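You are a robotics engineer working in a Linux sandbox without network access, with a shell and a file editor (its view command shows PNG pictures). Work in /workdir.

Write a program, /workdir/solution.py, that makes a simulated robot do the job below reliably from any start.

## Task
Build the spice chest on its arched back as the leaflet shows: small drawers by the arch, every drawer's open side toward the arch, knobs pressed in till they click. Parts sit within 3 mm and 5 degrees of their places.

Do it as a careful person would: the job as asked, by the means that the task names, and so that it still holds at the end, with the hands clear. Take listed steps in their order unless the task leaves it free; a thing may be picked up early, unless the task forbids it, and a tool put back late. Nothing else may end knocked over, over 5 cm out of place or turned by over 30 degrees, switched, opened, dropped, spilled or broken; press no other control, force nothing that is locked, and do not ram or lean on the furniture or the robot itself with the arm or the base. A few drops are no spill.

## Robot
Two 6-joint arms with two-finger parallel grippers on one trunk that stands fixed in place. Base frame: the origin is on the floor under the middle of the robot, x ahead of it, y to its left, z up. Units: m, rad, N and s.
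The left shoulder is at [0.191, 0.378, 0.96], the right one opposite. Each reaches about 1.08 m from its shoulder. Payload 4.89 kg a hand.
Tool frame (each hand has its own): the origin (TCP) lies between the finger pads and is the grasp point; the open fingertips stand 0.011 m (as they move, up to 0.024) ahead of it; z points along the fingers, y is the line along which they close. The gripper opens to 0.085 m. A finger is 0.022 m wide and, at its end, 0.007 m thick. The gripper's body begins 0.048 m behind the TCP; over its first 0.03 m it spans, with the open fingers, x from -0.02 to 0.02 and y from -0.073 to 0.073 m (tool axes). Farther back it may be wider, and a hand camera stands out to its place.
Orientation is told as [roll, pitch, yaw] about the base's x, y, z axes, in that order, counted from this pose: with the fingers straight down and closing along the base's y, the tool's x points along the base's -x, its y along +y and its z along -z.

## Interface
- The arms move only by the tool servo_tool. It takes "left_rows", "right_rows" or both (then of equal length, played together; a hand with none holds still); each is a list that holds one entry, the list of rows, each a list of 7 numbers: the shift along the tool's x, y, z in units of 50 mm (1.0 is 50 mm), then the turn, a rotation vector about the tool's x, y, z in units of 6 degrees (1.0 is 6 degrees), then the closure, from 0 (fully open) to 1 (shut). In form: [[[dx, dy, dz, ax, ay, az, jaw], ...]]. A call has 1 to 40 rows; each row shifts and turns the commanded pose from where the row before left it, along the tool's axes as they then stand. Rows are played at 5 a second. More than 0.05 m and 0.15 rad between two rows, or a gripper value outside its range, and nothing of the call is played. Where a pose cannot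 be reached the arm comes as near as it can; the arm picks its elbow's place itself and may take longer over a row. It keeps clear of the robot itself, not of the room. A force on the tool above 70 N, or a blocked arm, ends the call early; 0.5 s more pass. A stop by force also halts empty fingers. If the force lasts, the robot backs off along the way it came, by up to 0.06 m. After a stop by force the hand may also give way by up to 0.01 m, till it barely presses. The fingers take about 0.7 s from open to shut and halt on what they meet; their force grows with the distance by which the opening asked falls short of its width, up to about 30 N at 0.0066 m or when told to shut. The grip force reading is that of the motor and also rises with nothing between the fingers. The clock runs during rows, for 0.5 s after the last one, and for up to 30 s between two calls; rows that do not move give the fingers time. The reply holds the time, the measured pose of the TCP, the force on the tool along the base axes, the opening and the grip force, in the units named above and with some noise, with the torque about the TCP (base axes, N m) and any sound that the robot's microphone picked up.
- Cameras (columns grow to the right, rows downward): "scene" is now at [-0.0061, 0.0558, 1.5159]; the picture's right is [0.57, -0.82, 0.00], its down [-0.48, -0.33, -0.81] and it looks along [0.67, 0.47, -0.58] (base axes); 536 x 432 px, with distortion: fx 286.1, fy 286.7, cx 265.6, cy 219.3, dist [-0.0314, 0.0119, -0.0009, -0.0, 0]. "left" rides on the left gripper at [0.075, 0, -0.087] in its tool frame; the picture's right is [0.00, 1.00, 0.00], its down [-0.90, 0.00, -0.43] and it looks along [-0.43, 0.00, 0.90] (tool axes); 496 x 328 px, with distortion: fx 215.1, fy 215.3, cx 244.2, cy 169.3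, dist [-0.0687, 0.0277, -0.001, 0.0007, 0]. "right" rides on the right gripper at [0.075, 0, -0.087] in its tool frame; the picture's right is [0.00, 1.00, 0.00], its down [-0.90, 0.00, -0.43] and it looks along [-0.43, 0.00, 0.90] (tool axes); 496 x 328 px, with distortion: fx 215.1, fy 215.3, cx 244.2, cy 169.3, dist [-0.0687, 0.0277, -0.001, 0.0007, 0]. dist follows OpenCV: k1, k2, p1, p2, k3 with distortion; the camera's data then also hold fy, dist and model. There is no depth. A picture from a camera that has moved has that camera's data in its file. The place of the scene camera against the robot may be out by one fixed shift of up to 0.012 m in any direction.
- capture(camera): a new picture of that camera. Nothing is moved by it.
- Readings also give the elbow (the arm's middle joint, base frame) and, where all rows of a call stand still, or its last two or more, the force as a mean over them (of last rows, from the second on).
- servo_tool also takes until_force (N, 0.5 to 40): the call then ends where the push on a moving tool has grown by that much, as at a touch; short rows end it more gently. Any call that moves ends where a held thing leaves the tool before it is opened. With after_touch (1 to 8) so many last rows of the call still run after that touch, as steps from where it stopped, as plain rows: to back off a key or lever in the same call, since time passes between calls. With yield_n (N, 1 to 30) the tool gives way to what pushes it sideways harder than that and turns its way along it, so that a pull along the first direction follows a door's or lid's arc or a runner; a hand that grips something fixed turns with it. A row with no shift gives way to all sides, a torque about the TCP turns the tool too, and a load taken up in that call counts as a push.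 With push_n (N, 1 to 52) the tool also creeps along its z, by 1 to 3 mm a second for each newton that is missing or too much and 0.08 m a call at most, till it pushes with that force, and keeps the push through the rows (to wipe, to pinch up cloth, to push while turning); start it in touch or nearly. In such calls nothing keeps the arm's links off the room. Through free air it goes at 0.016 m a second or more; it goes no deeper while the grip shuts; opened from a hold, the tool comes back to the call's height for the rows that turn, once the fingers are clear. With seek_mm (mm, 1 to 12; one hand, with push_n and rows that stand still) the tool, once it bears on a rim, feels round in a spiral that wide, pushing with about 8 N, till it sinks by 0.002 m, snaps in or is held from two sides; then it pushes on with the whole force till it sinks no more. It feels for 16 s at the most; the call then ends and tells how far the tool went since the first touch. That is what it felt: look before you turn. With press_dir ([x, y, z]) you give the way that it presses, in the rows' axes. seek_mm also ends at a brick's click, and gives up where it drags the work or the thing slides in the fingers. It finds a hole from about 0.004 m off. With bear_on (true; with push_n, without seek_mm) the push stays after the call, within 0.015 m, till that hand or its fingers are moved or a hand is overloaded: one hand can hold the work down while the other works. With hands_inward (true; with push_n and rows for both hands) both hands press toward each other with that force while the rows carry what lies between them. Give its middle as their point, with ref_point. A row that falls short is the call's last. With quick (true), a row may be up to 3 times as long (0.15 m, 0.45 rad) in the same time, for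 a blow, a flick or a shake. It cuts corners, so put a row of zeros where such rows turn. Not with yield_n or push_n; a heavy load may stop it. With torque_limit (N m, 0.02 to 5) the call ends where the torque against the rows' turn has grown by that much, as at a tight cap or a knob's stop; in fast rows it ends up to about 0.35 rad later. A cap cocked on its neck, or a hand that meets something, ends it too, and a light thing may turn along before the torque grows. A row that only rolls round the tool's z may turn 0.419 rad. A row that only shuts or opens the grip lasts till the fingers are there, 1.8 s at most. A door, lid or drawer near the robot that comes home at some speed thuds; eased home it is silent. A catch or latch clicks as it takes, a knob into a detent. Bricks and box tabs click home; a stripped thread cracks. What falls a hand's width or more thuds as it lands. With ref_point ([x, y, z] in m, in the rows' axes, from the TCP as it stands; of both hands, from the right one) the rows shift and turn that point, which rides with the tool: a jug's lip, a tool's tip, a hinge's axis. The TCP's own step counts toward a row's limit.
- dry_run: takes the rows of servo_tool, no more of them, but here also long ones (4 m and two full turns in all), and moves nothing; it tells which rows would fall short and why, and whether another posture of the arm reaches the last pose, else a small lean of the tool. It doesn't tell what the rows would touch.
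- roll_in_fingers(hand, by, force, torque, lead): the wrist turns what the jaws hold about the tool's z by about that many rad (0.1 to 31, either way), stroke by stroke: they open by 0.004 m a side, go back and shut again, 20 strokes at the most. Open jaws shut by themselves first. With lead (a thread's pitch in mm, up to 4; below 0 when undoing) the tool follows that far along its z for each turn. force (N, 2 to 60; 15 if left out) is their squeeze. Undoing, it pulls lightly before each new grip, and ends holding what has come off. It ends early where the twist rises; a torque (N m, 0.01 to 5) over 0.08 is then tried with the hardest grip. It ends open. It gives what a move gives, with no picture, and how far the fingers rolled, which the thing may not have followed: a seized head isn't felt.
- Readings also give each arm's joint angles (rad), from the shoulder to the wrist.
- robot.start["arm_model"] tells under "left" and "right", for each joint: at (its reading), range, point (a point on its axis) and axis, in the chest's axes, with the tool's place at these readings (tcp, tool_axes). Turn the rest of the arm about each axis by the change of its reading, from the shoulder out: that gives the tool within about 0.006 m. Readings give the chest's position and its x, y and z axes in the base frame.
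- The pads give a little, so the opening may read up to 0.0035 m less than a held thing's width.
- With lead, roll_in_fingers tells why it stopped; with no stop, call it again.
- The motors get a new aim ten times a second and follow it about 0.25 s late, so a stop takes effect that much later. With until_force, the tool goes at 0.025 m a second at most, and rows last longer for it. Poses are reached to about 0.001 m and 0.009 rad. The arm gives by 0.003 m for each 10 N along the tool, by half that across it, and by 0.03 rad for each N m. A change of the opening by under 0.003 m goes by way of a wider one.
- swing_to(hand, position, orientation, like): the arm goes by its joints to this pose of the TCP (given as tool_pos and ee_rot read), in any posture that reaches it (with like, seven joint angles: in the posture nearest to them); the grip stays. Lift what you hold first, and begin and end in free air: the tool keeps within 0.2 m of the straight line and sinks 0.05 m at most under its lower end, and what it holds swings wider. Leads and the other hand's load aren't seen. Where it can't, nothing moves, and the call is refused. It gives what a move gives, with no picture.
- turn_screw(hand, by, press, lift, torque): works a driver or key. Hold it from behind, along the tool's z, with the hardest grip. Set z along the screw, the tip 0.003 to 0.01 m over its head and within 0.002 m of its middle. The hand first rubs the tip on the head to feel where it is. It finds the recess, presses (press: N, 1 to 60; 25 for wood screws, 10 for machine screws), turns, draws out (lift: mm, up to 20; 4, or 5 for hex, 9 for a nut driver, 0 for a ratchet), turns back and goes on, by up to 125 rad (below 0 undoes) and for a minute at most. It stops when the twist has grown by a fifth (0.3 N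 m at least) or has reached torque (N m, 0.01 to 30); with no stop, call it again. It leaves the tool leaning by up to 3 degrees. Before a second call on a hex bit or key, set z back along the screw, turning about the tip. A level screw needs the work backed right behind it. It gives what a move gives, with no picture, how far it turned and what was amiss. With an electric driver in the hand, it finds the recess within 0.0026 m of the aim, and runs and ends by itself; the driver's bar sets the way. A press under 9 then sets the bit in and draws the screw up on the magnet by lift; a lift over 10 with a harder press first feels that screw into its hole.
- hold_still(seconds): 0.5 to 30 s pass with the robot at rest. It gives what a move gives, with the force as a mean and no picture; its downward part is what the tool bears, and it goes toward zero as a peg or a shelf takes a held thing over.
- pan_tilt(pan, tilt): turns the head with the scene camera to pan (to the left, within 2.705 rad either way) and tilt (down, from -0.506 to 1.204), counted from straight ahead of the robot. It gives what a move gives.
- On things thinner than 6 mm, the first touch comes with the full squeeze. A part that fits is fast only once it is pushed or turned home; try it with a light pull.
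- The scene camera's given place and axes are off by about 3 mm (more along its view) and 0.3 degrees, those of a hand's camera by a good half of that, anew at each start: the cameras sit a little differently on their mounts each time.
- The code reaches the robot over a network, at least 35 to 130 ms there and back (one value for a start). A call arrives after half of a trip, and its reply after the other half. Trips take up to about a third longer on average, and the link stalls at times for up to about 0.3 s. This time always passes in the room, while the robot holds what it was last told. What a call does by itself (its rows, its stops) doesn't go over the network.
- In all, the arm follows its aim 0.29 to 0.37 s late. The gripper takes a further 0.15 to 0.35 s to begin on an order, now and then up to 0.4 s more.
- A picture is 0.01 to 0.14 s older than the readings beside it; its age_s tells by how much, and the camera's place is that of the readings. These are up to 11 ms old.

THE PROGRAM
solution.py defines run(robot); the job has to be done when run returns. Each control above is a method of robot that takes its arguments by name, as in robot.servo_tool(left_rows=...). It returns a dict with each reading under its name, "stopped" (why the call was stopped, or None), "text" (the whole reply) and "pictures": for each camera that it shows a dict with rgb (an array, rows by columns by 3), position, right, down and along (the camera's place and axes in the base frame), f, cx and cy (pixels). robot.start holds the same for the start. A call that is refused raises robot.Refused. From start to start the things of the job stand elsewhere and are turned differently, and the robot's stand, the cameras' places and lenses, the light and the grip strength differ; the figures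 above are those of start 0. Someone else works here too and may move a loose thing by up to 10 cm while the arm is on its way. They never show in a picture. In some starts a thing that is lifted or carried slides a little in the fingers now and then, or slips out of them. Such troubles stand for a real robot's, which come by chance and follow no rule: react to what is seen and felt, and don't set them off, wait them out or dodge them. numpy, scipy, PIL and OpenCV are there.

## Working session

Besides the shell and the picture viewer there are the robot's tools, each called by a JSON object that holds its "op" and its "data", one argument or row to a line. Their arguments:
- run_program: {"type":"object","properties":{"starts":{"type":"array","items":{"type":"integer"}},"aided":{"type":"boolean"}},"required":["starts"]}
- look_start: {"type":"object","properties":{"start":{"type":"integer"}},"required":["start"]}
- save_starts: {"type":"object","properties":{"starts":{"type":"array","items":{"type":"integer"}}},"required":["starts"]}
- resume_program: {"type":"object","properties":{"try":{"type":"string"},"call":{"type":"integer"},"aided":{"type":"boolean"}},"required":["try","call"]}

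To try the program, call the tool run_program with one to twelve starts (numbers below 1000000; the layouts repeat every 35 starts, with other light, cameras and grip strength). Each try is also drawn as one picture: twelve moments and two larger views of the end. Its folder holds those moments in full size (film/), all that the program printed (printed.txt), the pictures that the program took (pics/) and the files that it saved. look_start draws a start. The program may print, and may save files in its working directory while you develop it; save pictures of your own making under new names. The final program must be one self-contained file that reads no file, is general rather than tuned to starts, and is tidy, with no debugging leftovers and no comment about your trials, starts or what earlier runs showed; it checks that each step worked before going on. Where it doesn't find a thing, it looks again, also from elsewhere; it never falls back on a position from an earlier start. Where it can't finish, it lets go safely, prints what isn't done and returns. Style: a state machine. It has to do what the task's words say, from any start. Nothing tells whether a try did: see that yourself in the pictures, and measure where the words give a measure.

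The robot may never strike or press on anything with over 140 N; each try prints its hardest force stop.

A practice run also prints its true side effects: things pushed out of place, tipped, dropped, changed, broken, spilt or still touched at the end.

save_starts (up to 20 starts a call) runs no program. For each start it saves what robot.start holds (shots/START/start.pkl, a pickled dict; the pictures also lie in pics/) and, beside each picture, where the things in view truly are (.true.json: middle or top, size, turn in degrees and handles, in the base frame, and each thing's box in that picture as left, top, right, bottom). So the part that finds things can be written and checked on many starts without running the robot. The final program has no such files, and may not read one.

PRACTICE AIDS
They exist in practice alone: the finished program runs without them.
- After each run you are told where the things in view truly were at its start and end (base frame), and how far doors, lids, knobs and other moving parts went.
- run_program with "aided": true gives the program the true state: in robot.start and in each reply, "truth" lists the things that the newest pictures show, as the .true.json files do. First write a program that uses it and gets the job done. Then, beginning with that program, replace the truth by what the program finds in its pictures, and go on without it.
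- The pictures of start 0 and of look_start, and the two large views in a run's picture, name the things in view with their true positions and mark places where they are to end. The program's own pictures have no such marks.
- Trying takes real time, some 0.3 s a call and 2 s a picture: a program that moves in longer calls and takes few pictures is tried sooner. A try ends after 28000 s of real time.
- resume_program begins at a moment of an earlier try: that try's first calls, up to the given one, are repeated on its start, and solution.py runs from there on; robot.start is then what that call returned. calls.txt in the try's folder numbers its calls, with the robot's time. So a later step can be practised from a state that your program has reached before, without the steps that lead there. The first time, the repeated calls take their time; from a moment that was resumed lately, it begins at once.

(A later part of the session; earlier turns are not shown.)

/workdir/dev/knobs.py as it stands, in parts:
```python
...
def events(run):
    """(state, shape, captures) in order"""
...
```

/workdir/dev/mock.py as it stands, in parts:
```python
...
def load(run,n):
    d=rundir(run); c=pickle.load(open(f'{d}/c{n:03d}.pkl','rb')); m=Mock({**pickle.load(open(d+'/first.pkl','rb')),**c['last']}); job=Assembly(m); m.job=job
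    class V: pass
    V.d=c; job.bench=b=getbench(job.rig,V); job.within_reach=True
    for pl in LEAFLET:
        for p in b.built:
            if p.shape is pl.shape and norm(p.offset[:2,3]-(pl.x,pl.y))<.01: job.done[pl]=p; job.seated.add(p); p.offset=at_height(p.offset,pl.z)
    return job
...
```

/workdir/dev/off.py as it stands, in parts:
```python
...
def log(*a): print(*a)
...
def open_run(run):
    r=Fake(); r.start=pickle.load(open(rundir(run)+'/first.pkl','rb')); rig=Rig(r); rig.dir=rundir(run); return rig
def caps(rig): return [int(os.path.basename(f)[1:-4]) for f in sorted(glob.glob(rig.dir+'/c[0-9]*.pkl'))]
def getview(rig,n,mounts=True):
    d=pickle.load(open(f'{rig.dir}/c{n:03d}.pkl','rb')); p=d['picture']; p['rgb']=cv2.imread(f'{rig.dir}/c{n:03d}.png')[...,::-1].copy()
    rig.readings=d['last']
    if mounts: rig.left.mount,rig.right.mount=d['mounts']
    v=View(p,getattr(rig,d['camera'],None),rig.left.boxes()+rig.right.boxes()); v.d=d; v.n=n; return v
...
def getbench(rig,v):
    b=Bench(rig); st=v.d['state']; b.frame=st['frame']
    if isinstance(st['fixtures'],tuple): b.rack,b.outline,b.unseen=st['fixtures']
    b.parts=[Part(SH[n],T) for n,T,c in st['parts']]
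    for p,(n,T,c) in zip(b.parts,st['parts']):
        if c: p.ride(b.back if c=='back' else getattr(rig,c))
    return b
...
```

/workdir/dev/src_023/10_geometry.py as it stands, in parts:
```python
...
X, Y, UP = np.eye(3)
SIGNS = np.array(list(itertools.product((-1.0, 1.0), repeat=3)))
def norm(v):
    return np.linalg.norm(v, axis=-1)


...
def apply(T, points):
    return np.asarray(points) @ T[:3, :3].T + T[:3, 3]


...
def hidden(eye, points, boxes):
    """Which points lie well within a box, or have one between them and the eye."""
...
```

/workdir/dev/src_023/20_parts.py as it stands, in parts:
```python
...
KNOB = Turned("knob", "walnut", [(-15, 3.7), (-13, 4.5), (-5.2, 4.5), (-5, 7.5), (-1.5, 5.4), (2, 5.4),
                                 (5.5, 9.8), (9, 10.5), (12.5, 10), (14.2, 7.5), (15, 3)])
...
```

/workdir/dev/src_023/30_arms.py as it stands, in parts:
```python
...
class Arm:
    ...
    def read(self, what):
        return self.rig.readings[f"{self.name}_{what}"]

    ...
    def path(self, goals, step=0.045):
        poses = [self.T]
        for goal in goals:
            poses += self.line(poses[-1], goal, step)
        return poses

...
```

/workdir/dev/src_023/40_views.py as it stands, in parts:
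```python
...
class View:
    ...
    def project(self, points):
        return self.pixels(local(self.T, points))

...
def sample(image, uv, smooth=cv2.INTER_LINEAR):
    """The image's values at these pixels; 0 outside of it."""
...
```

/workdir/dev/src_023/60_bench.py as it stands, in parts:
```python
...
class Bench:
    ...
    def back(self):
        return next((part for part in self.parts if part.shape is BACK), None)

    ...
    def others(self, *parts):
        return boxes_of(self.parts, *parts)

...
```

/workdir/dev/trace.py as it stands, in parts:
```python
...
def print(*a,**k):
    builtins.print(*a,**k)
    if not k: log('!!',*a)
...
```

View /workdir/v/a.png

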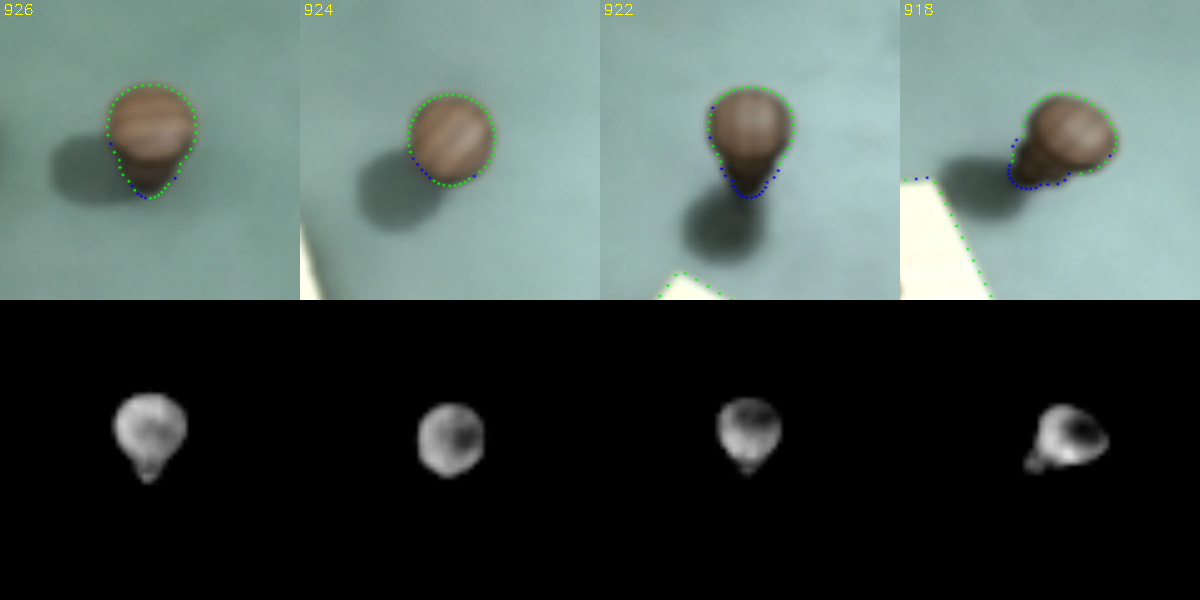

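```bash
cd /workdir && cat dev/knobs.py | head -20; cat > dev/ev_colour.py <<'EOF'
exec(open('/workdir/dev/knobs.py').read())
def chroma(v,P,bl=()):
    uv=v.project(P); ok=(sample(v.free,uv)>.99)&~hidden(v.eye,P,list(bl)); c=sample(v.rgb,uv)[ok]; return c
def stat(c):
    c=np.vstack(c); l=np.log(c+6); return np.array([np.median(l[:,0]-l[:,1]),np.median(l[:,1]-l[:,2]),np.median(c[:,0]),(c.max(1)>250).mean()]) if len(c)>3 else np.full(4,np.nan)
def one(run):
    rig=open_run(run); ev=events(run); sv=[e for e in ev if e[0]=='survey' and e[2]]
    if not sv: return []
    v0=getview(rig,sv[0][2][0]); b=getbench(rig,v0); out=[]
    cal=[getview(rig,n,False) for e in ev if e[0]=='calibrate' for n in e[2]]
    g=np.array([(x,y,0) for x in np.linspace(-.08,.08,15) for y in np.linspace(-.06,.07,15)])
    ring=np.array([(x,y,-.009) for x in(-.118,.118) for y in np.linspace(-.07,.07,30)]+[(x,-.09,-.009) for x in np.linspace(-.1,.1,30)])
    kn={a:[] for a in rig.arms}; ns=caps(rig)
    for n in ns[-60:]:
        v=getview(rig,n)
        if not v.arm: continue
        bb=getbench(rig,v)
        for p in bb.parts:
            if p.shape is KNOB and norm(v.eye-p.p)<.3: kn[v.arm].append(chroma(v,apply(p.T,UP*.009+SIGNS*.004),bb.others(p)))
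    for arm in rig.arms:
        vs=[v for v in cal if v.arm is arm]
        out.append((run,arm.name,stat([chroma(v,apply(b.back.T,g)) for v in vs]),stat([chroma(v,apply(b.back.T,ring)) for v in vs]),stat(kn[arm] or [np.zeros((0,3))])))
    return out
if __name__=='__main__':
    import multiprocessing as mp
    R=[x for r in mp.Pool(2).imap(one,[os.path.basename(a) for a in sys.argv[1:]]) for x in r]; pickle.dump(R,open('/tmp/col.pkl','wb'))
EOF
timeout 550 python3 dev/ev_colour.py runs/018* runs/022* runs/023* && python3 - <<'EOF'
import pickle,numpy as np
np.set_printoptions(precision=2,suppress=True,linewidth=170)
R=pickle.load(open('/tmp/col.pkl','rb')); R=[r for r in R if np.isfinite(r[4]).all()]
B,T,K=(np.array([r[i] for r in R]) for i in (2,3,4)); w=lambda a:a[:,0]-.4*a[:,1]
for n,a in(('back',B),('table',T),('knob',K)): print(n,a.mean(0),a.std(0),a.min(0),a.max(0),'warm',w(a).mean().round(3),w(a).std().round(3),w(a).min().round(3),w(a).max().round(3))
print('K-B',(w(K)-w(B)).std(),'K-T',(w(K)-w(T)).std(),(w(K)-w(T)).min(),'B-T',(w(B)-w(T)).std(),'ratio',((w(K)-w(T))/(w(B)-w(T))).mean(),((w(K)-w(T))/(w(B)-w(T))).std())
for i in list(np.argsort(w(K))[:4])+list(np.argsort(w(K))[-4:]): print(R[i][0],R[i][1],w(B)[i].round(2),w(T)[i].round(2),w(K)[i].round(2),B[i],T[i])
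EOF
```

```text
exec(open('/workdir/dev/off.py').read())
import re
def events(run):
    """(state, shape, captures) in order"""
    out=[]
    for l in open(rundir(run)+'/log.txt'):
        if l.startswith('>>'): out.append([l.split()[1],' '.join(l.split()[2:-1]),[],[]])
        elif 'capture' in l and out: out[-1][2].append(int(l.split()[0][1:]))
        elif out: out[-1][3].append(l)
    return out
back [  0.44   0.38 213.91   0.07] [ 0.03  0.04 17.81  0.12] [  0.37   0.29 159.84   0.  ] [  0.53   0.48 249.05   0.46] warm 0.289 0.024 0.235 0.363
table [ -0.09   0.1  126.75   0.  ] [ 0.03  0.03 12.76  0.01] [-0.17  0.03 88.25  0.  ] [ -0.03   0.17 156.36   0.04] warm -0.125 0.027 -0.202 -0.07
knob [ 0.27  0.25 95.55  0.  ] [ 0.03  0.04 18.42  0.  ] [ 0.19  0.17 38.82  0.  ] [  0.33   0.42 147.68   0.  ] warm 0.168 0.025 0.101 0.231
K-B 0.012133108697660013 K-T 0.011515497888113048 0.25821685791015625 B-T 0.016313356666337 ratio 0.7078963251406097 0.02315424434876862
023_start38 right 0.23 -0.2 0.1 [  0.39   0.39 211.62   0.  ] [ -0.17   0.09 120.66   0.  ]
022_start7 left 0.24 -0.16 0.1 [  0.37   0.33 229.88   0.14] [ -0.12   0.09 135.54   0.  ]
022_start21 right 0.25 -0.18 0.12 [  0.42   0.41 196.25   0.  ] [ -0.13   0.12 117.67   0.  ]
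022_start7 right 0.25 -0.17 0.13 [  0.4    0.38 224.34   0.08] [ -0.13   0.09 129.25   0.  ]
022_start6 right 0.33 -0.1 0.21 [  0.49   0.4  210.45   0.  ] [ -0.06   0.11 121.54   0.01]
018_start19 left 0.31 -0.07 0.21 [  0.46   0.37 247.56   0.44] [ -0.03   0.11 156.36   0.01]
018_start13 right 0.32 -0.1 0.21 [  0.48   0.39 207.7    0.05] [ -0.06   0.09 120.9    0.01]
018_start19 right 0.36 -0.07 0.23 [  0.53   0.41 200.92   0.  ] [ -0.03   0.11 122.75   0.  ]
```

```bash
cd /workdir && ls dev dev/src && wc -l dev/src/* && cat dev/src/10_geometry* dev/src/20_parts*
```

```text
dev:
base0.py
cal8.pkl
cmp.py
core1.py
ed.py
ev_colour.py
ev_enter.py
ev_hollow.py
ev_measure.py
ev_survey.py
exp_dove.py
exp_fine.py
exp_knob.py
exp_mech.py
exp_side.py
exp_survey.py
full.py
geo_back.py
head.py
hooks.py
knobs.py
layouts.py
mc.py
mk.sh
mock.py
mont.py
moves.py
off.py
opt.py
see.py
smoke.py
src
src_018
src_021
src_022
src_023
t.py
t_stray.py
trace.py
vis1.py
whole.py

dev/src:
10_geometry.py
20_parts.py
30_arms.py
40_views.py
50_fitting.py
60_bench.py
65_strays.py
70_finding.py
80_grasps.py
90_job.py
   156 dev/src/10_geometry.py
   206 dev/src/20_parts.py
   210 dev/src/30_arms.py
    80 dev/src/40_views.py
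   130 dev/src/50_fitting.py
   171 dev/src/60_bench.py
   105 dev/src/65_strays.py
   323 dev/src/70_finding.py
   232 dev/src/80_grasps.py
   567 dev/src/90_job.py
  2180 total
import functools
import itertools
from collections import Counter, namedtuple

import cv2
import numpy as np
from scipy.linalg import block_diag
from scipy.optimize import linear_sum_assignment
from scipy.spatial.transform import Rotation

# --------------------------------------------------------------------------------------
# Geometry. A pose is a 4 x 4 matrix; a box is a pose and three half sizes.
# --------------------------------------------------------------------------------------

MM = 0.001
X, Y, UP = np.eye(3)
SIGNS = np.array(list(itertools.product((-1.0, 1.0), repeat=3)))


def norm(v):
    return np.linalg.norm(v, axis=-1)


def unit(v):
    v = np.asarray(v, float)
    return v / np.maximum(norm(v), 1e-12)[..., None]


def turn(vector):
    return cv2.Rodrigues(np.asarray(vector, float))[0]


def rotvec(R):
    return Rotation.from_matrix(R[:3, :3]).as_rotvec()


def pose(p=(0, 0, 0), R=np.eye(3)):
    T = np.eye(4)
    T[:3, :3], T[:3, 3] = R, p
    return T


def flat_pose(x, y, z, yaw=0.0):
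    return pose((x, y, z), turn(UP * yaw))


def spun(T, angle):
    return T @ flat_pose(0, 0, 0, angle)


def inv(T):
    return pose(-T[:3, :3].T @ T[:3, 3], T[:3, :3].T)


def apply(T, points):
    return np.asarray(points) @ T[:3, :3].T + T[:3, 3]


def local(T, points):
    return (np.asarray(points) - T[:3, 3]) @ T[:3, :3]


def shifted(T, by):
    return pose(T[:3, 3] + by, T[:3, :3])


def at_height(T, z):
    return shifted(T, UP * (z - T[2, 3]))


def turned_about(T, point, vector):
    return pose(point, turn(vector)) @ pose(-np.asarray(point)) @ T


def heading(v):
    return float(np.arctan2(v[1], v[0]))


def direction(azimuth):
    return np.array([np.cos(azimuth), np.sin(azimuth), 0.0])


def wrap(angle):
    return (angle + np.pi) % (2 * np.pi) - np.pi


def angle_between(a, b):
    return float(np.arccos(np.clip(unit(a) @ unit(b), -1, 1)))


def cross(a, b):
    return np.array([a[1] * b[2] - a[2] * b[1], a[2] * b[0] - a[0] * b[2], a[0] * b[1] - a[1] * b[0]])


def swing(a, b):
    """The shortest rotation vector that takes direction a to direction b."""
    return unit(cross(a, b)) * angle_between(a, b)


def axes(z, y):
    """The rotation with this z axis and with its y axis as near to y as may be."""
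    z = unit(z)
    x = unit(cross(y, z))
    return np.column_stack([x, cross(z, x), z])


def bar(a, b, half_x, half_y, y=Y):
    """The box that runs from point a to point b."""
    a, b = np.asarray(a, float), np.asarray(b, float)
    return pose((a + b) / 2, axes(b - a, y)), np.array([half_x, half_y, norm(b - a) / 2])


def moved_boxes(T, boxes):
    return [(T @ B, half) for B, half in boxes]


def corners(boxes):
    return np.vstack([apply(T, SIGNS * half) for T, half in boxes])


def box_points(boxes, spacing):
    """Points that cover the faces of the boxes."""
    out = []
    for T, half in boxes:
        ticks = [np.linspace(-1, 1, int(np.ceil(2 * h / spacing)) + 1) for h in half]
        grid = np.stack(np.meshgrid(*ticks), -1).reshape(-1, 3)
        out.append(apply(T, grid[np.abs(grid).max(1) > 0.999] * half))
    return np.vstack(out)


def clearance(boxes, others, enough=0.05):
    """The least gap between two sets of boxes, by separating axes; negative in overlap."""
    if not boxes or not others:
        return enough
    (A, a), (B, b) = (map(np.array, zip(*group)) for group in (boxes, others))
    i, j = np.nonzero(norm(A[:, None, :3, 3] - B[:, :3, 3]) < norm(a)[:, None] + norm(b) + enough)
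    U, V = A[i, :3, :3], B[j, :3, :3]
    skew = np.cross(U[..., None], V[:, :, None], axis=1).reshape(-1, 3, 9) + 1e-9
    ways = unit(np.concatenate([U, V, skew], 2).transpose(0, 2, 1))
    apart = np.abs(ways @ (A[i] - B[j])[:, :3, 3:])
    gaps = apart - np.abs(ways @ U) @ a[i, :, None] - np.abs(ways @ V) @ b[j, :, None]
    return gaps.max(1).min(initial=enough)


def hidden(eye, points, boxes):
    """Which points lie well within a box, or have one between them and the eye."""
    if not boxes:
        return np.zeros(len(points), bool)
    T, half = map(np.array, zip(*boxes))
    start = T[:, :3, :3].transpose(0, 2, 1) @ (np.transpose(points) - T[:, :3, 3:])
    ray = T[:, :3, :3].transpose(0, 2, 1) @ (eye[:, None] - T[:, :3, 3:]) - start + 1e-12
    middle, within = -start / ray, (half[..., None] - 0.3 * MM) / np.abs(ray)
    enter, leave = (middle - within).max(1), (middle + within).min(1)
    return ((enter < leave) & (leave * norm(eye - points) > 2 * MM) & (enter < 1)).any(0)


# --------------------------------------------------------------------------------------
# The parts. A part's frame lies in its middle: x along it, z up as it sits in the chest,
# and grooves, sockets or the open side toward +y. The chest's frame lies on the back's
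# upper face, midway between the dowels, with y toward the arch.
# --------------------------------------------------------------------------------------

DEPTH = 70 * MM  # of the carcass, its boards and the drawers
BACK_THICKNESS = 9 * MM
DOWEL_X, DOWEL_Y, DOWEL_HEIGHT = 100 * MM, 31 * MM, 12 * MM
RACK_FLOOR, RACK_HEIGHT = 6 * MM, 16 * MM
BEVEL_HEIGHT, BEVEL_WIDTH = 4, 1.5  # mm
STEM_LENGTH, KNOB_HEAD = 10 * MM, 9 * MM  # the head's middle lies so far above the knob's


def rectangle(half_x, half_y):
    return [(-half_x, half_y), (-half_x, -half_y), (half_x, -half_y), (half_x, half_y)]


def hole(x, y, radius):
    return [(x + radius * np.cos(a), y - radius * np.sin(a)) for a in np.arange(12) * np.pi / 6]


class Shape:
    """A part's bounding box and its edges, sampled to points. Sizes are given in mm."""

    def __init__(self, name, material, size, middle=(0, 0, 0)):
        self.name, self.material = name, material
        self.half = np.array(size) * MM / 2
        self.boxes = [(pose(np.array(middle) * MM), self.half)]
        # For each sample: its point, the edge's direction, then for both faces that meet
        # there the normal and the way across the face to its far edge.
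        self.edges = np.zeros((0, 6, 3))

    def edges_from(self, eye):
        return self.edges

    def add_edge(self, a, b, *faces):
        count = max(1, round(norm(b - a) / 3))
        for t in (np.arange(count) + 0.5) / count:
            row = [(a + t * (b - a)) * MM, unit(b - a), faces[0], faces[1] * MM, faces[2], faces[3] * MM]
            self.edges = np.concatenate([self.edges, [row]])

    def add_prism(self, outline, low, high, top=True, bottom=True, uprights=True):
        """An upright prism; the outline runs with the wood on its left."""
        points = np.column_stack([outline, np.zeros(len(outline))])
        for a, b, c in zip(points, np.roll(points, -1, 0), np.roll(points, -2, 0)):
            out, next_out = cross(unit(b - a), UP), cross(unit(c - b), UP)
            if top:
                self.add_edge(a + high * UP, b + high * UP, UP, -9 * out, out, (low - high) * UP)
            if bottom:
                self.add_edge(a + low * UP, b + low * UP, -UP, -9 * out, out, (high - low) * UP)
            if uprights and cross(out, next_out)[2] > 0.5:
                self.add_edge(b + low * UP, b + high * UP, out, a - b, next_out, c - b)
        return self

    def add_bevel(self, end):
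        """The upper (+1) or lower (-1) end of a box that is bevelled all round there."""
        half = self.half / MM
        points = np.column_stack([rectangle(*half[:2]), np.full(4, end * (half[2] - BEVEL_HEIGHT))])
        for a, b in zip(points, np.roll(points, -1, 0)):
            out = cross(unit(b - a), UP)
            slope = end * BEVEL_HEIGHT * UP - BEVEL_WIDTH * out
            normal = unit(BEVEL_HEIGHT * out + end * BEVEL_WIDTH * UP)
            self.add_edge(a, b, out, -9 * end * UP, normal, 3 * slope)
            self.add_edge(a + slope, b + slope, end * UP, -9 * out, normal, -3 * slope)
        return self


class Turned(Shape):
    """A part turned on a lathe; its edges are its outline as it shows from the eye."""

    def __init__(self, name, material, profile):
        z, radius = np.array(profile, float).T
        super().__init__(name, material, (2 * radius.max(), 2 * radius.max(), np.ptp(z)))
        self.z = np.linspace(z[0], z[-1], 61) * MM
        self.radius = np.interp(self.z, z * MM, radius * MM)

    def edges_from(self, eye):
        sight = unit(eye)
        aside = unit(cross(UP, sight) + 1e-9)
        upward, onward = cross(sight, aside), cross(UP, aside)
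        sine, cosine = upward[2], np.copysign(max(abs(sight[2]), 0.07), sight[2])
        middle, extent = self.z * sine, self.radius * abs(cosine)
        low, high = (middle - extent).min(), (middle + extent).max()
        levels = low + (high - low) * (1 - np.cos(np.linspace(0.08, np.pi - 0.08, 22))) / 2
        offsets = (levels[:, None] - middle) / cosine
        widths = np.sqrt(np.maximum(self.radius ** 2 - offsets ** 2, 0))
        widest = np.arange(len(levels)), widths.argmax(1)
        spine = np.outer(self.z[widest[1]], UP) + np.outer(offsets[widest], onward)
        flank = np.outer(widths[widest], aside)
        points = np.vstack([spine + flank, (spine - flank)[::-1]])
        inward = unit(np.cross(sight, np.roll(points, -1, 0) - np.roll(points, 1, 0)))
        front = np.broadcast_to(sight, points.shape)
        return np.stack([points, np.cross(inward, sight), front, 9 * MM * inward, -front, 9 * MM * inward], 1)


def board_shape(name, length, shoulders, thickness, notches=(), end=0):
    """Notches are (middle, width at the face, width at the bottom, depth)."""
    outline = rectangle(shoulders / 2, thickness / 2)
    for x, mouth, bottom, deep in sorted(notches, reverse=True):
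        y = thickness / 2
        outline += [(x + mouth / 2, y), (x + bottom / 2, y - deep), (x - bottom / 2, y - deep), (x - mouth / 2, y)]
    shape = Shape(name, "cherry", (length, thickness, 70))
    shape.add_prism(outline, -35, 35, uprights=end < thickness)
    if end:
        shape.add_prism(rectangle(length / 2, end / 2), -31, 31, top=False, bottom=False)
    return shape


def box_shape(name, size, holes, bevel=0):
    x, y, z = np.array(size) / 2
    shape = Shape(name, "pine", size).add_prism(rectangle(x, y), bevel - z, z, bottom=not bevel)
    for at in holes:
        shape.add_prism(hole(at, 0, 4.8), -z, z, bottom=False, uprights=False)
    return shape.add_bevel(-1) if bevel else shape


def back_shape():
    radius = (106 ** 2 + 34 ** 2) / (2 * 34)
    angles = np.linspace(1, -1, 25) * np.arcsin(106 / radius)
    arch = [(radius * np.sin(a), 110 - radius * (1 - np.cos(a))) for a in angles]
    shape = Shape("arched back", "cherry", (212, 186, 9), middle=(0, 17, -4.5))
    shape.add_prism([(-106, -76), (106, -76)] + arch, -9, 0, uprights=False)
    for x, y in rectangle(DOWEL_X, DOWEL_Y):
        shape.boxes.append(bar((x, y, 0), (x, y, DOWEL_HEIGHT), 3 * MM, 3 * MM))
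    return shape.add_prism(hole(0, 94, 4.8), -9, 0, bottom=False, uprights=False)


GROOVES = [(x, 8.6, 8.6, 3) for x in (-32.67, 32.67)]
BACK = back_shape()
SIDE = board_shape("side", 152, 152, 12, [(-62, 7.6, 10.8, 6), (0, 10.6, 10.6, 4), (62, 7.6, 10.8, 6)])
SIDE.add_prism(hole(-31, 0, 3.4), -35, -20, top=False, uprights=False)
SIDE.add_prism(hole(31, 0, 3.4), -35, -20, top=False, uprights=False)
PLAIN = board_shape("plain dovetailed board", 199, 187, 12, end=10)
GROOVED = board_shape("grooved dovetailed board", 199, 187, 12, GROOVES, end=10)
SHELF = board_shape("shelf", 195, 191, 10, GROOVES, end=10)
DIVIDER = Shape("divider", "cherry", (56, 8, 70)).add_prism(rectangle(28, 4), -31, 31, top=False, bottom=False)
DIVIDER.add_bevel(1).add_bevel(-1)
WIDE = box_shape("wide drawer", (186, 50, 70), [0], BEVEL_HEIGHT)
SMALL = box_shape("small drawer", (56, 50, 70), [0], BEVEL_HEIGHT)
BLOCK = box_shape("knob block", (190, 48, 22), [-67.5, -22.5, 22.5, 67.5])
KNOB = Turned("knob", "walnut", [(-15, 3.7), (-13, 4.5), (-5.2, 4.5), (-5, 7.5), (-1.5, 5.4), (2, 5.4),
                                 (5.5, 9.8), (9, 10.5), (12.5, 10), (14.2, 7.5), (15, 3)])
BOARDS = (SIDE, PLAIN, GROOVED, SHELF, DIVIDER)
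DRAWERS = (WIDE, SMALL)
# The ways round that a part's box looks the same: as it is, and turned over about x, y and z.
FLIPS = [np.diag([*signs, 1.0]) for signs in ((1, 1, 1), (1, -1, -1), (-1, 1, -1), (-1, -1, 1))]
WRONG_FLIPS = {SIDE: [1, 2, 3], GROOVED: [1, 3], SHELF: [1, 3], WIDE: [1, 2, 3], SMALL: [1, 2, 3]}

# entry: how far above home the part engages; touch: the push (N) that it takes without turning in the fingers
Place = namedtuple("Place", "shape x y z spins entry touch")
QUARTER = np.pi / 2
DRAWER_PLACES = [Place(SMALL, x * 65.33 * MM, 30.5 * MM, DEPTH / 2, (0,), DEPTH, 4) for x in (-1, 1, 0)]
DRAWER_PLACES.append(Place(WIDE, 0, -30.5 * MM, DEPTH / 2, (0,), DEPTH, 2.5))
LEAFLET = [Place(SIDE, DOWEL_X, 0, DEPTH / 2, (QUARTER,), DOWEL_HEIGHT, 8),
           Place(SIDE, -DOWEL_X, 0, DEPTH / 2, (-QUARTER,), DOWEL_HEIGHT, 8),
           Place(PLAIN, 0, -62 * MM, DEPTH / 2, (0, np.pi), DEPTH, 2.5),
           Place(GROOVED, 0, 62 * MM, DEPTH / 2, (np.pi,), DEPTH, 2.5),
           Place(SHELF, 0, 0, DEPTH / 2, (0,), DEPTH, 2.5),
           *(Place(DIVIDER, x * 32.67 * MM, 30.5 * MM, DEPTH / 2, (QUARTER, -QUARTER), DEPTH, 4) for x in (-1, 1)),
           *DRAWER_PLACES,
           *(Place(KNOB, drawer.x, drawer.y, DEPTH + KNOB.half[2] - STEM_LENGTH,
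                   tuple(np.arange(16) * np.pi / 8), STEM_LENGTH, 4) for drawer in DRAWER_PLACES)]
KIT = Counter([BACK, BLOCK] + [place.shape for place in LEAFLET])


def place_poses(back_pose, place):
    return [back_pose @ flat_pose(place.x, place.y, place.z, spin) for spin in place.spins]


class Part:
    """A shape and where it was last seen. It moves with its carrier: a hand or the back."""

    def __init__(self, shape, T):
        self.shape, self.offset, self.carrier = shape, T, None
        self.evidence = np.zeros(len(FLIPS))  # for each way round that it may be

    @property
    def T(self):
        return self.carrier.T @ self.offset if self.carrier else self.offset

    @T.setter
    def T(self, T):
        self.offset = inv(self.carrier.T) @ T if self.carrier else T

    def ride(self, carrier):
        self.carrier, self.T = carrier, self.T

    @property
    def p(self):
        return self.T[:3, 3]

    @property
    def boxes(self):
        return moved_boxes(self.T, self.shape.boxes)

    @property
    def certainty(self):
        """How much more speaks for the part being this way round than any wrong one."""
        return self.evidence[0] - self.evidence[WRONG_FLIPS.get(self.shape, [])].max(initial=-np.inf)


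def boxes_of(parts, *but):
    return [box for part in parts if part not in but for box in part.boxes]
```

```bash
cd /workdir && cat dev/src/30_* dev/src/40_*
```

```text
# --------------------------------------------------------------------------------------
# The arms: kinematics, the room that they take up, and motion.
# --------------------------------------------------------------------------------------

OPEN = 0.085
FINGERS_DOWN = np.diag([-1.0, 1.0, -1.0])
CAMERA_ALONG = unit([-0.4297, 0, 0.903])
CAMERA = pose((0.075, 0, -0.087), np.column_stack([Y, cross(CAMERA_ALONG, Y), CAMERA_ALONG]))
CLEAR_SIGHT = unit([-0.24, 0, 0.97])  # tool axes: the middle of what the fingers leave free
LINKS = 6  # the last of an arm's boxes, which stand for its links
ROW_SHIFT, ROW_TURN = 0.05, np.radians(6)


def fingertip(width):
    """How far the fingertips stand ahead of the TCP at this opening."""
    return min(0.024, np.sqrt(0.0572 ** 2 - (width / 2 - 0.005) ** 2) - 0.0321)


@functools.lru_cache(maxsize=None)
def hand_boxes(width):
    """The gripper, its camera and the wrist, in the tool frame."""
    tip, gap = fingertip(width), width / 2
    boxes = [bar((0, 0, -0.062), (0, 0, -0.1), 0.036, 0.045),
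             bar((0, 0, -0.1), (0, 0, -0.2), 0.04, 0.04),
             (CAMERA @ pose((0, 0, -0.014)), np.array([0.03, 0.018, 0.014]))]
    elbow = 0.056 + 0.25 * gap, -0.055 - 0.55 * gap
    links = [((gap + 0.0038, tip), (gap + 0.0038, tip - 0.038), 0.011, 0.0038),
             ((gap + 0.009, tip - 0.016), (gap + 0.016, tip - 0.05), 0.0135, 0.005),
             ((gap + 0.015, tip - 0.036), (gap + 0.015, tip - 0.058), 0.018, 0.015),
             ((gap + 0.008, tip - 0.045), (0.013, -0.083), 0.0195, 0.007),
             ((gap + 0.024, tip - 0.048), elbow, 0.0135, 0.009),
             (elbow, (0.03, -0.092), 0.0135, 0.009)]
    for side in (-1, 1):
        for a, b, half_x, half_y in links:
            boxes.append(bar((0, side * a[0], a[1]), (0, side * b[0], b[1]), half_x, half_y))
    return boxes


class Arm:
    """One arm with its hand; its link lengths come from the robot's own arm model."""

    def __init__(self, rig, name):
        self.rig, self.name = rig, name
        self.jaw = 0.0
        self.mount = np.eye(4)  # correction of the hand camera's given place
        model = rig.readings["arm_model"][name]
        point, axis, tcp = (np.array(model[key]) for key in ("point", "axis", "tcp"))
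        across = axis[1]
        self.base = point[0] + rig.readings["chest position"]
        self.upper = norm(np.cross(point[3] - point[1], across))
        self.fore = norm(np.cross(point[4] - point[3], across))
        self.wrist = abs((tcp - point[5]) @ axis[5])
        self.tool = abs((tcp - point[5]) @ axis[6])
        self.offset = (point[5] - point[0]) @ across

    def read(self, what):
        return self.rig.readings[f"{self.name}_{what}"]

    @property
    def T(self):
        R = Rotation.from_euler("xyz", self.read("ee_rot")).as_matrix()
        return pose(self.read("tool_pos"), R @ FINGERS_DOWN)

    @property
    def width(self):
        return self.read("gripper_width")

    @property
    def other(self):
        return self.rig.right if self is self.rig.left else self.rig.left

    def bearing(self, point):
        return heading(np.asarray(point) - self.base)

    def wrist_frame(self, p, z):
        """The wrist's centre, the normal of the arm's plane and the last link but one."""
        centre = p - self.tool * z
        d = centre - self.base
        azimuth = heading(d) - np.arcsin(np.clip(self.offset / np.hypot(d[0], d[1]), -1, 1))
        across = direction(azimuth + np.pi / 2)
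        return centre, across, unit(cross(z, across))

    def posture(self, T):
        """Spare reach (m), the last joint's angle, and nearness to the wrist's singularity."""
        z = T[:3, 2]
        centre, across, link = self.wrist_frame(T[:3, 3], z)
        stretch = norm(centre - self.wrist * link - self.offset * across - self.base)
        spin = np.arctan2(cross(link, T[:3, 0]) @ z, -link @ T[:3, 0])
        return self.upper + self.fore - stretch, spin, abs(z @ across)

    def reaches(self, T, spare=0.008, askew=0.8):
        left, spin, singular = self.posture(T)
        radius = norm((T[:3, 3] - self.tool * T[:3, 2] - self.base)[:2])
        return spare <= left < 0.54 and radius > 0.28 and abs(spin) < 2.93 and singular < askew

    def within_reach(self, T, spare=0.012):
        """The pose, drawn toward the shoulder as far as it must be."""
        return shifted(T, -1.2 * max(0, spare - self.posture(T)[0]) * direction(self.bearing(T[:3, 3])))

    def boxes(self, T=None, width=None):
        """The hand and the arm's links in the base frame."""
        T = self.T if T is None else T
        width = self.width if width is None else width
        z = T[:3, 2]
        centre, across, link = self.wrist_frame(T[:3, 3], z)
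        knuckle = centre - self.wrist * link
        inward = self.offset * across
        span = knuckle - inward - self.base
        d = norm(span)
        along = (d * d + self.upper ** 2 - self.fore ** 2) / (2 * d)
        rise = np.sqrt(max(self.upper ** 2 - along ** 2, 0))
        elbow = self.base + unit(span) * along + cross(unit(span), across) * rise
        return moved_boxes(T, hand_boxes(round(width, 3))) + [
            bar(centre + 0.06 * z, centre - 0.06 * z, 0.042, 0.042, link),
            bar(centre, knuckle - 0.06 * link, 0.042, 0.042, across),
            bar(knuckle, knuckle - 1.4 * inward, 0.042, 0.042, UP),
            bar(knuckle - inward, elbow, 0.045, 0.045, across),
            bar(elbow - 0.4 * inward, elbow + 1.5 * inward, 0.062, 0.062, UP),
            bar(elbow + inward, self.base + inward, 0.058, 0.058, across)]

    def line(self, A, B, step):
        """Poses from A to B, at most one row apart; the last joint stays within its range."""
        spin_a, spin_b = self.posture(A)[1], self.posture(B)[1]
        tilt = swing(A[:3, 2], B[:3, 2])

        def between(t):
            p, z = A[:3, 3] * (1 - t) + B[:3, 3] * t, turn(tilt * t) @ A[:3, 2]
            x = turn(-z * (spin_a * (1 - t) + spin_b * t)) @ -self.wrist_frame(p, z)[2]
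            return pose(p, axes(z, cross(z, x)))

        count = max(1, int(np.ceil(norm(B[:3, 3] - A[:3, 3]) / step)))
        while True:
            poses = [between(i / count) for i in range(count + 1)]
            worst = max(norm(rotvec(inv(a) @ b)) for a, b in zip(poses, poses[1:]))
            if worst <= 0.14 or count > 400:
                return poses[1:]
            count = max(count + 1, int(count * worst / 0.14))

    def path(self, goals, step=0.045):
        poses = [self.T]
        for goal in goals:
            poses += self.line(poses[-1], goal, step)
        return poses

    def rows(self, goals, step=0.045):
        poses = self.path(goals, step)
        steps = [inv(a) @ b for a, b in zip(poses, poses[1:])]
        return [[*(D[:3, 3] / ROW_SHIFT).tolist(), *(rotvec(D) / ROW_TURN).tolist(), self.jaw]
                for D in steps]

    def still(self, count):
        return [[0.0] * 6 + [self.jaw]] * count

    def move(self, *goals, step=0.045, rest=0, **options):
        """Goes through the goals in straight lines. Tells why it was stopped, or None."""
        return self.rig.play({self: self.rows(goals, step) + self.still(rest)}, **options)

    def settle(self, goal, points=((0, 0, 0),), within=0.7 * MM, tries=4):
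        """Corrects the pose till these points of the tool frame are over their places."""
        for _ in range(tries):
            error = apply(goal, points) - apply(self.T, points)
            if norm(error * (1, 1, 0.5)).max() < within:
                break
            self.move(goal)

    def set_jaw(self, width):
        self.jaw = float(np.clip(1 - width / OPEN, 0, 1))

    def grip(self, width):
        self.set_jaw(width)
        self.rig.play({self: self.still(2)})

    def looking(self, target, distance, azimuth, elevation):
        """The tool pose whose camera sees the target along this azimuth, downward by elevation."""
        pitch = elevation - np.arctan2(CLEAR_SIGHT[2], -CLEAR_SIGHT[0])
        R = turn(UP * azimuth) @ turn(Y * pitch) @ FINGERS_DOWN
        return pose(target - R @ (distance * CLEAR_SIGHT + CAMERA[:3, 3]), R)


class Rig:
    """The robot: both arms, the cameras and the newest readings."""

    def __init__(self, robot):
        self.robot, self.readings = robot, robot.start
        self.heard = ""
        self.left, self.right = Arm(self, "left"), Arm(self, "right")
        self.arms = (self.left, self.right)

    def play(self, rows, **options):
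        """Plays the rows of one or both arms. Tells why it was stopped, or None."""
        count = max(map(len, rows.values()))
        rows = {arm: own + arm.still(count - len(own)) for arm, own in rows.items()}
        for first in range(0, count, 40):
            call = {f"{arm.name}_rows": [own[first:first + 40]] for arm, own in rows.items()}
            self.readings = self.robot.servo_tool(**call, **options)
            self.heard += str(self.readings.get("heard", ""))
            if self.readings["stopped"]:
                break
        return self.readings["stopped"]

    def views(self):
        return [self.view(arm) for arm in self.arms]

    def view(self, arm=None):
        """A new picture from this arm's hand camera, or from the scene camera."""
        camera = arm.name if arm else "scene"
        picture = self.robot.capture(camera=camera)["pictures"][camera]
        return View(picture, arm, self.left.boxes() + self.right.boxes())


# --------------------------------------------------------------------------------------
# Pictures.
# --------------------------------------------------------------------------------------

def ramp(value, low, high):
    return np.clip((value - low) / (high - low), 0, 1)


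class View:
    """A picture with its camera, what the robot hides in it, and a map of each material."""

    def __init__(self, picture, arm, robot_boxes):
        self.arm = arm
        self.rgb = np.asarray(picture["rgb"], np.float32)
        self.linear = (self.rgb / 255) ** 2.2
        self.size = np.array(self.rgb.shape[1::-1])
        self.focal = np.array([picture["f"], picture.get("fy", picture["f"])])
        self.centre = np.array([picture["cx"], picture["cy"]])
        self.distortion = np.array(picture.get("dist", np.zeros(5)), float)
        self.given = pose(picture["position"], axes(picture["along"], picture["down"]))
        if arm:
            self.given = arm.T @ CAMERA
        self.free = 1 - self.cover(robot_boxes, 3)
        red, green, blue = np.log(cv2.GaussianBlur(self.rgb, (0, 0), 0.6) + 6).transpose(2, 0, 1)
        warmth = red - green - 0.4 * (green - blue)
        self.maps = {
            "cherry": ramp(warmth, 0.1, 0.22),
            "walnut": ramp(warmth, 0.03, 0.13) * ramp(-red, -5.4, -5.15),
            "pine": ramp(green, 4.4, 4.8) * ramp(-warmth, -0.2, -0.1) * ramp(red - green, -0.05, -0.01),
        }

    @property
    def T(self):
        return self.given @ self.arm.mount if self.arm else self.given

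    @property
    def eye(self):
        return self.T[:3, 3]

    def pixels(self, q):
        """Pixels of points given in the camera's own frame."""
        depth = np.maximum(q[..., 2], 1e-4)
        x, y = q[..., 0] / depth, q[..., 1] / depth
        shrink = np.minimum(1, 4 / np.sqrt(x * x + y * y + 1e-12))
        x, y = x * shrink, y * shrink
        r = np.minimum(x * x + y * y, 3)
        k1, k2, p1, p2, k3 = self.distortion
        gain = 1 + r * (k1 + r * (k2 + r * k3))
        u = x * gain + 2 * p1 * x * y + p2 * (r + 2 * x * x)
        v = y * gain + 2 * p2 * x * y + p1 * (r + 2 * y * y)
        return np.stack([u, v], -1) * self.focal + self.centre

    def project(self, points):
        return self.pixels(local(self.T, points))

    def rays(self, uv):
        """The directions, in the base frame, in which these pixels look."""
        flat = cv2.undistortPoints(((uv - self.centre) / self.focal).reshape(-1, 1, 2), np.eye(3), self.distortion)
        return unit(np.insert(flat.reshape(uv.shape), 2, 1, -1)) @ self.T[:3, :3].T

    def cover(self, boxes, grow):
        """A picture that is 1 where the boxes show, grown by so many pixels."""
        mask = np.zeros(self.rgb.shape[:2], np.uint8)
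        for box in boxes:
            q = local(self.T, box_points([box], box[1].max() / 2))
            uv = self.pixels(q[q[:, 2] > 0.015])
            if len(uv) > 2:
                cv2.fillConvexPoly(mask, cv2.convexHull(uv.round().astype(np.int32)), 1)
        return cv2.dilate(mask, np.ones((2 * grow + 1,) * 2, np.uint8)).astype(np.float32)


def sample(image, uv, smooth=cv2.INTER_LINEAR):
    """The image's values at these pixels; 0 outside of it."""
    values = np.zeros(uv.shape[:-1] + image.shape[2:], image.dtype)
    for first in range(0, len(uv), 30000):
        where, out = uv[first:first + 30000].astype(np.float32), values[first:first + 30000]
        out[:] = cv2.remap(image, where.reshape(len(where), -1, 2), None, smooth).reshape(out.shape)
    return values
```

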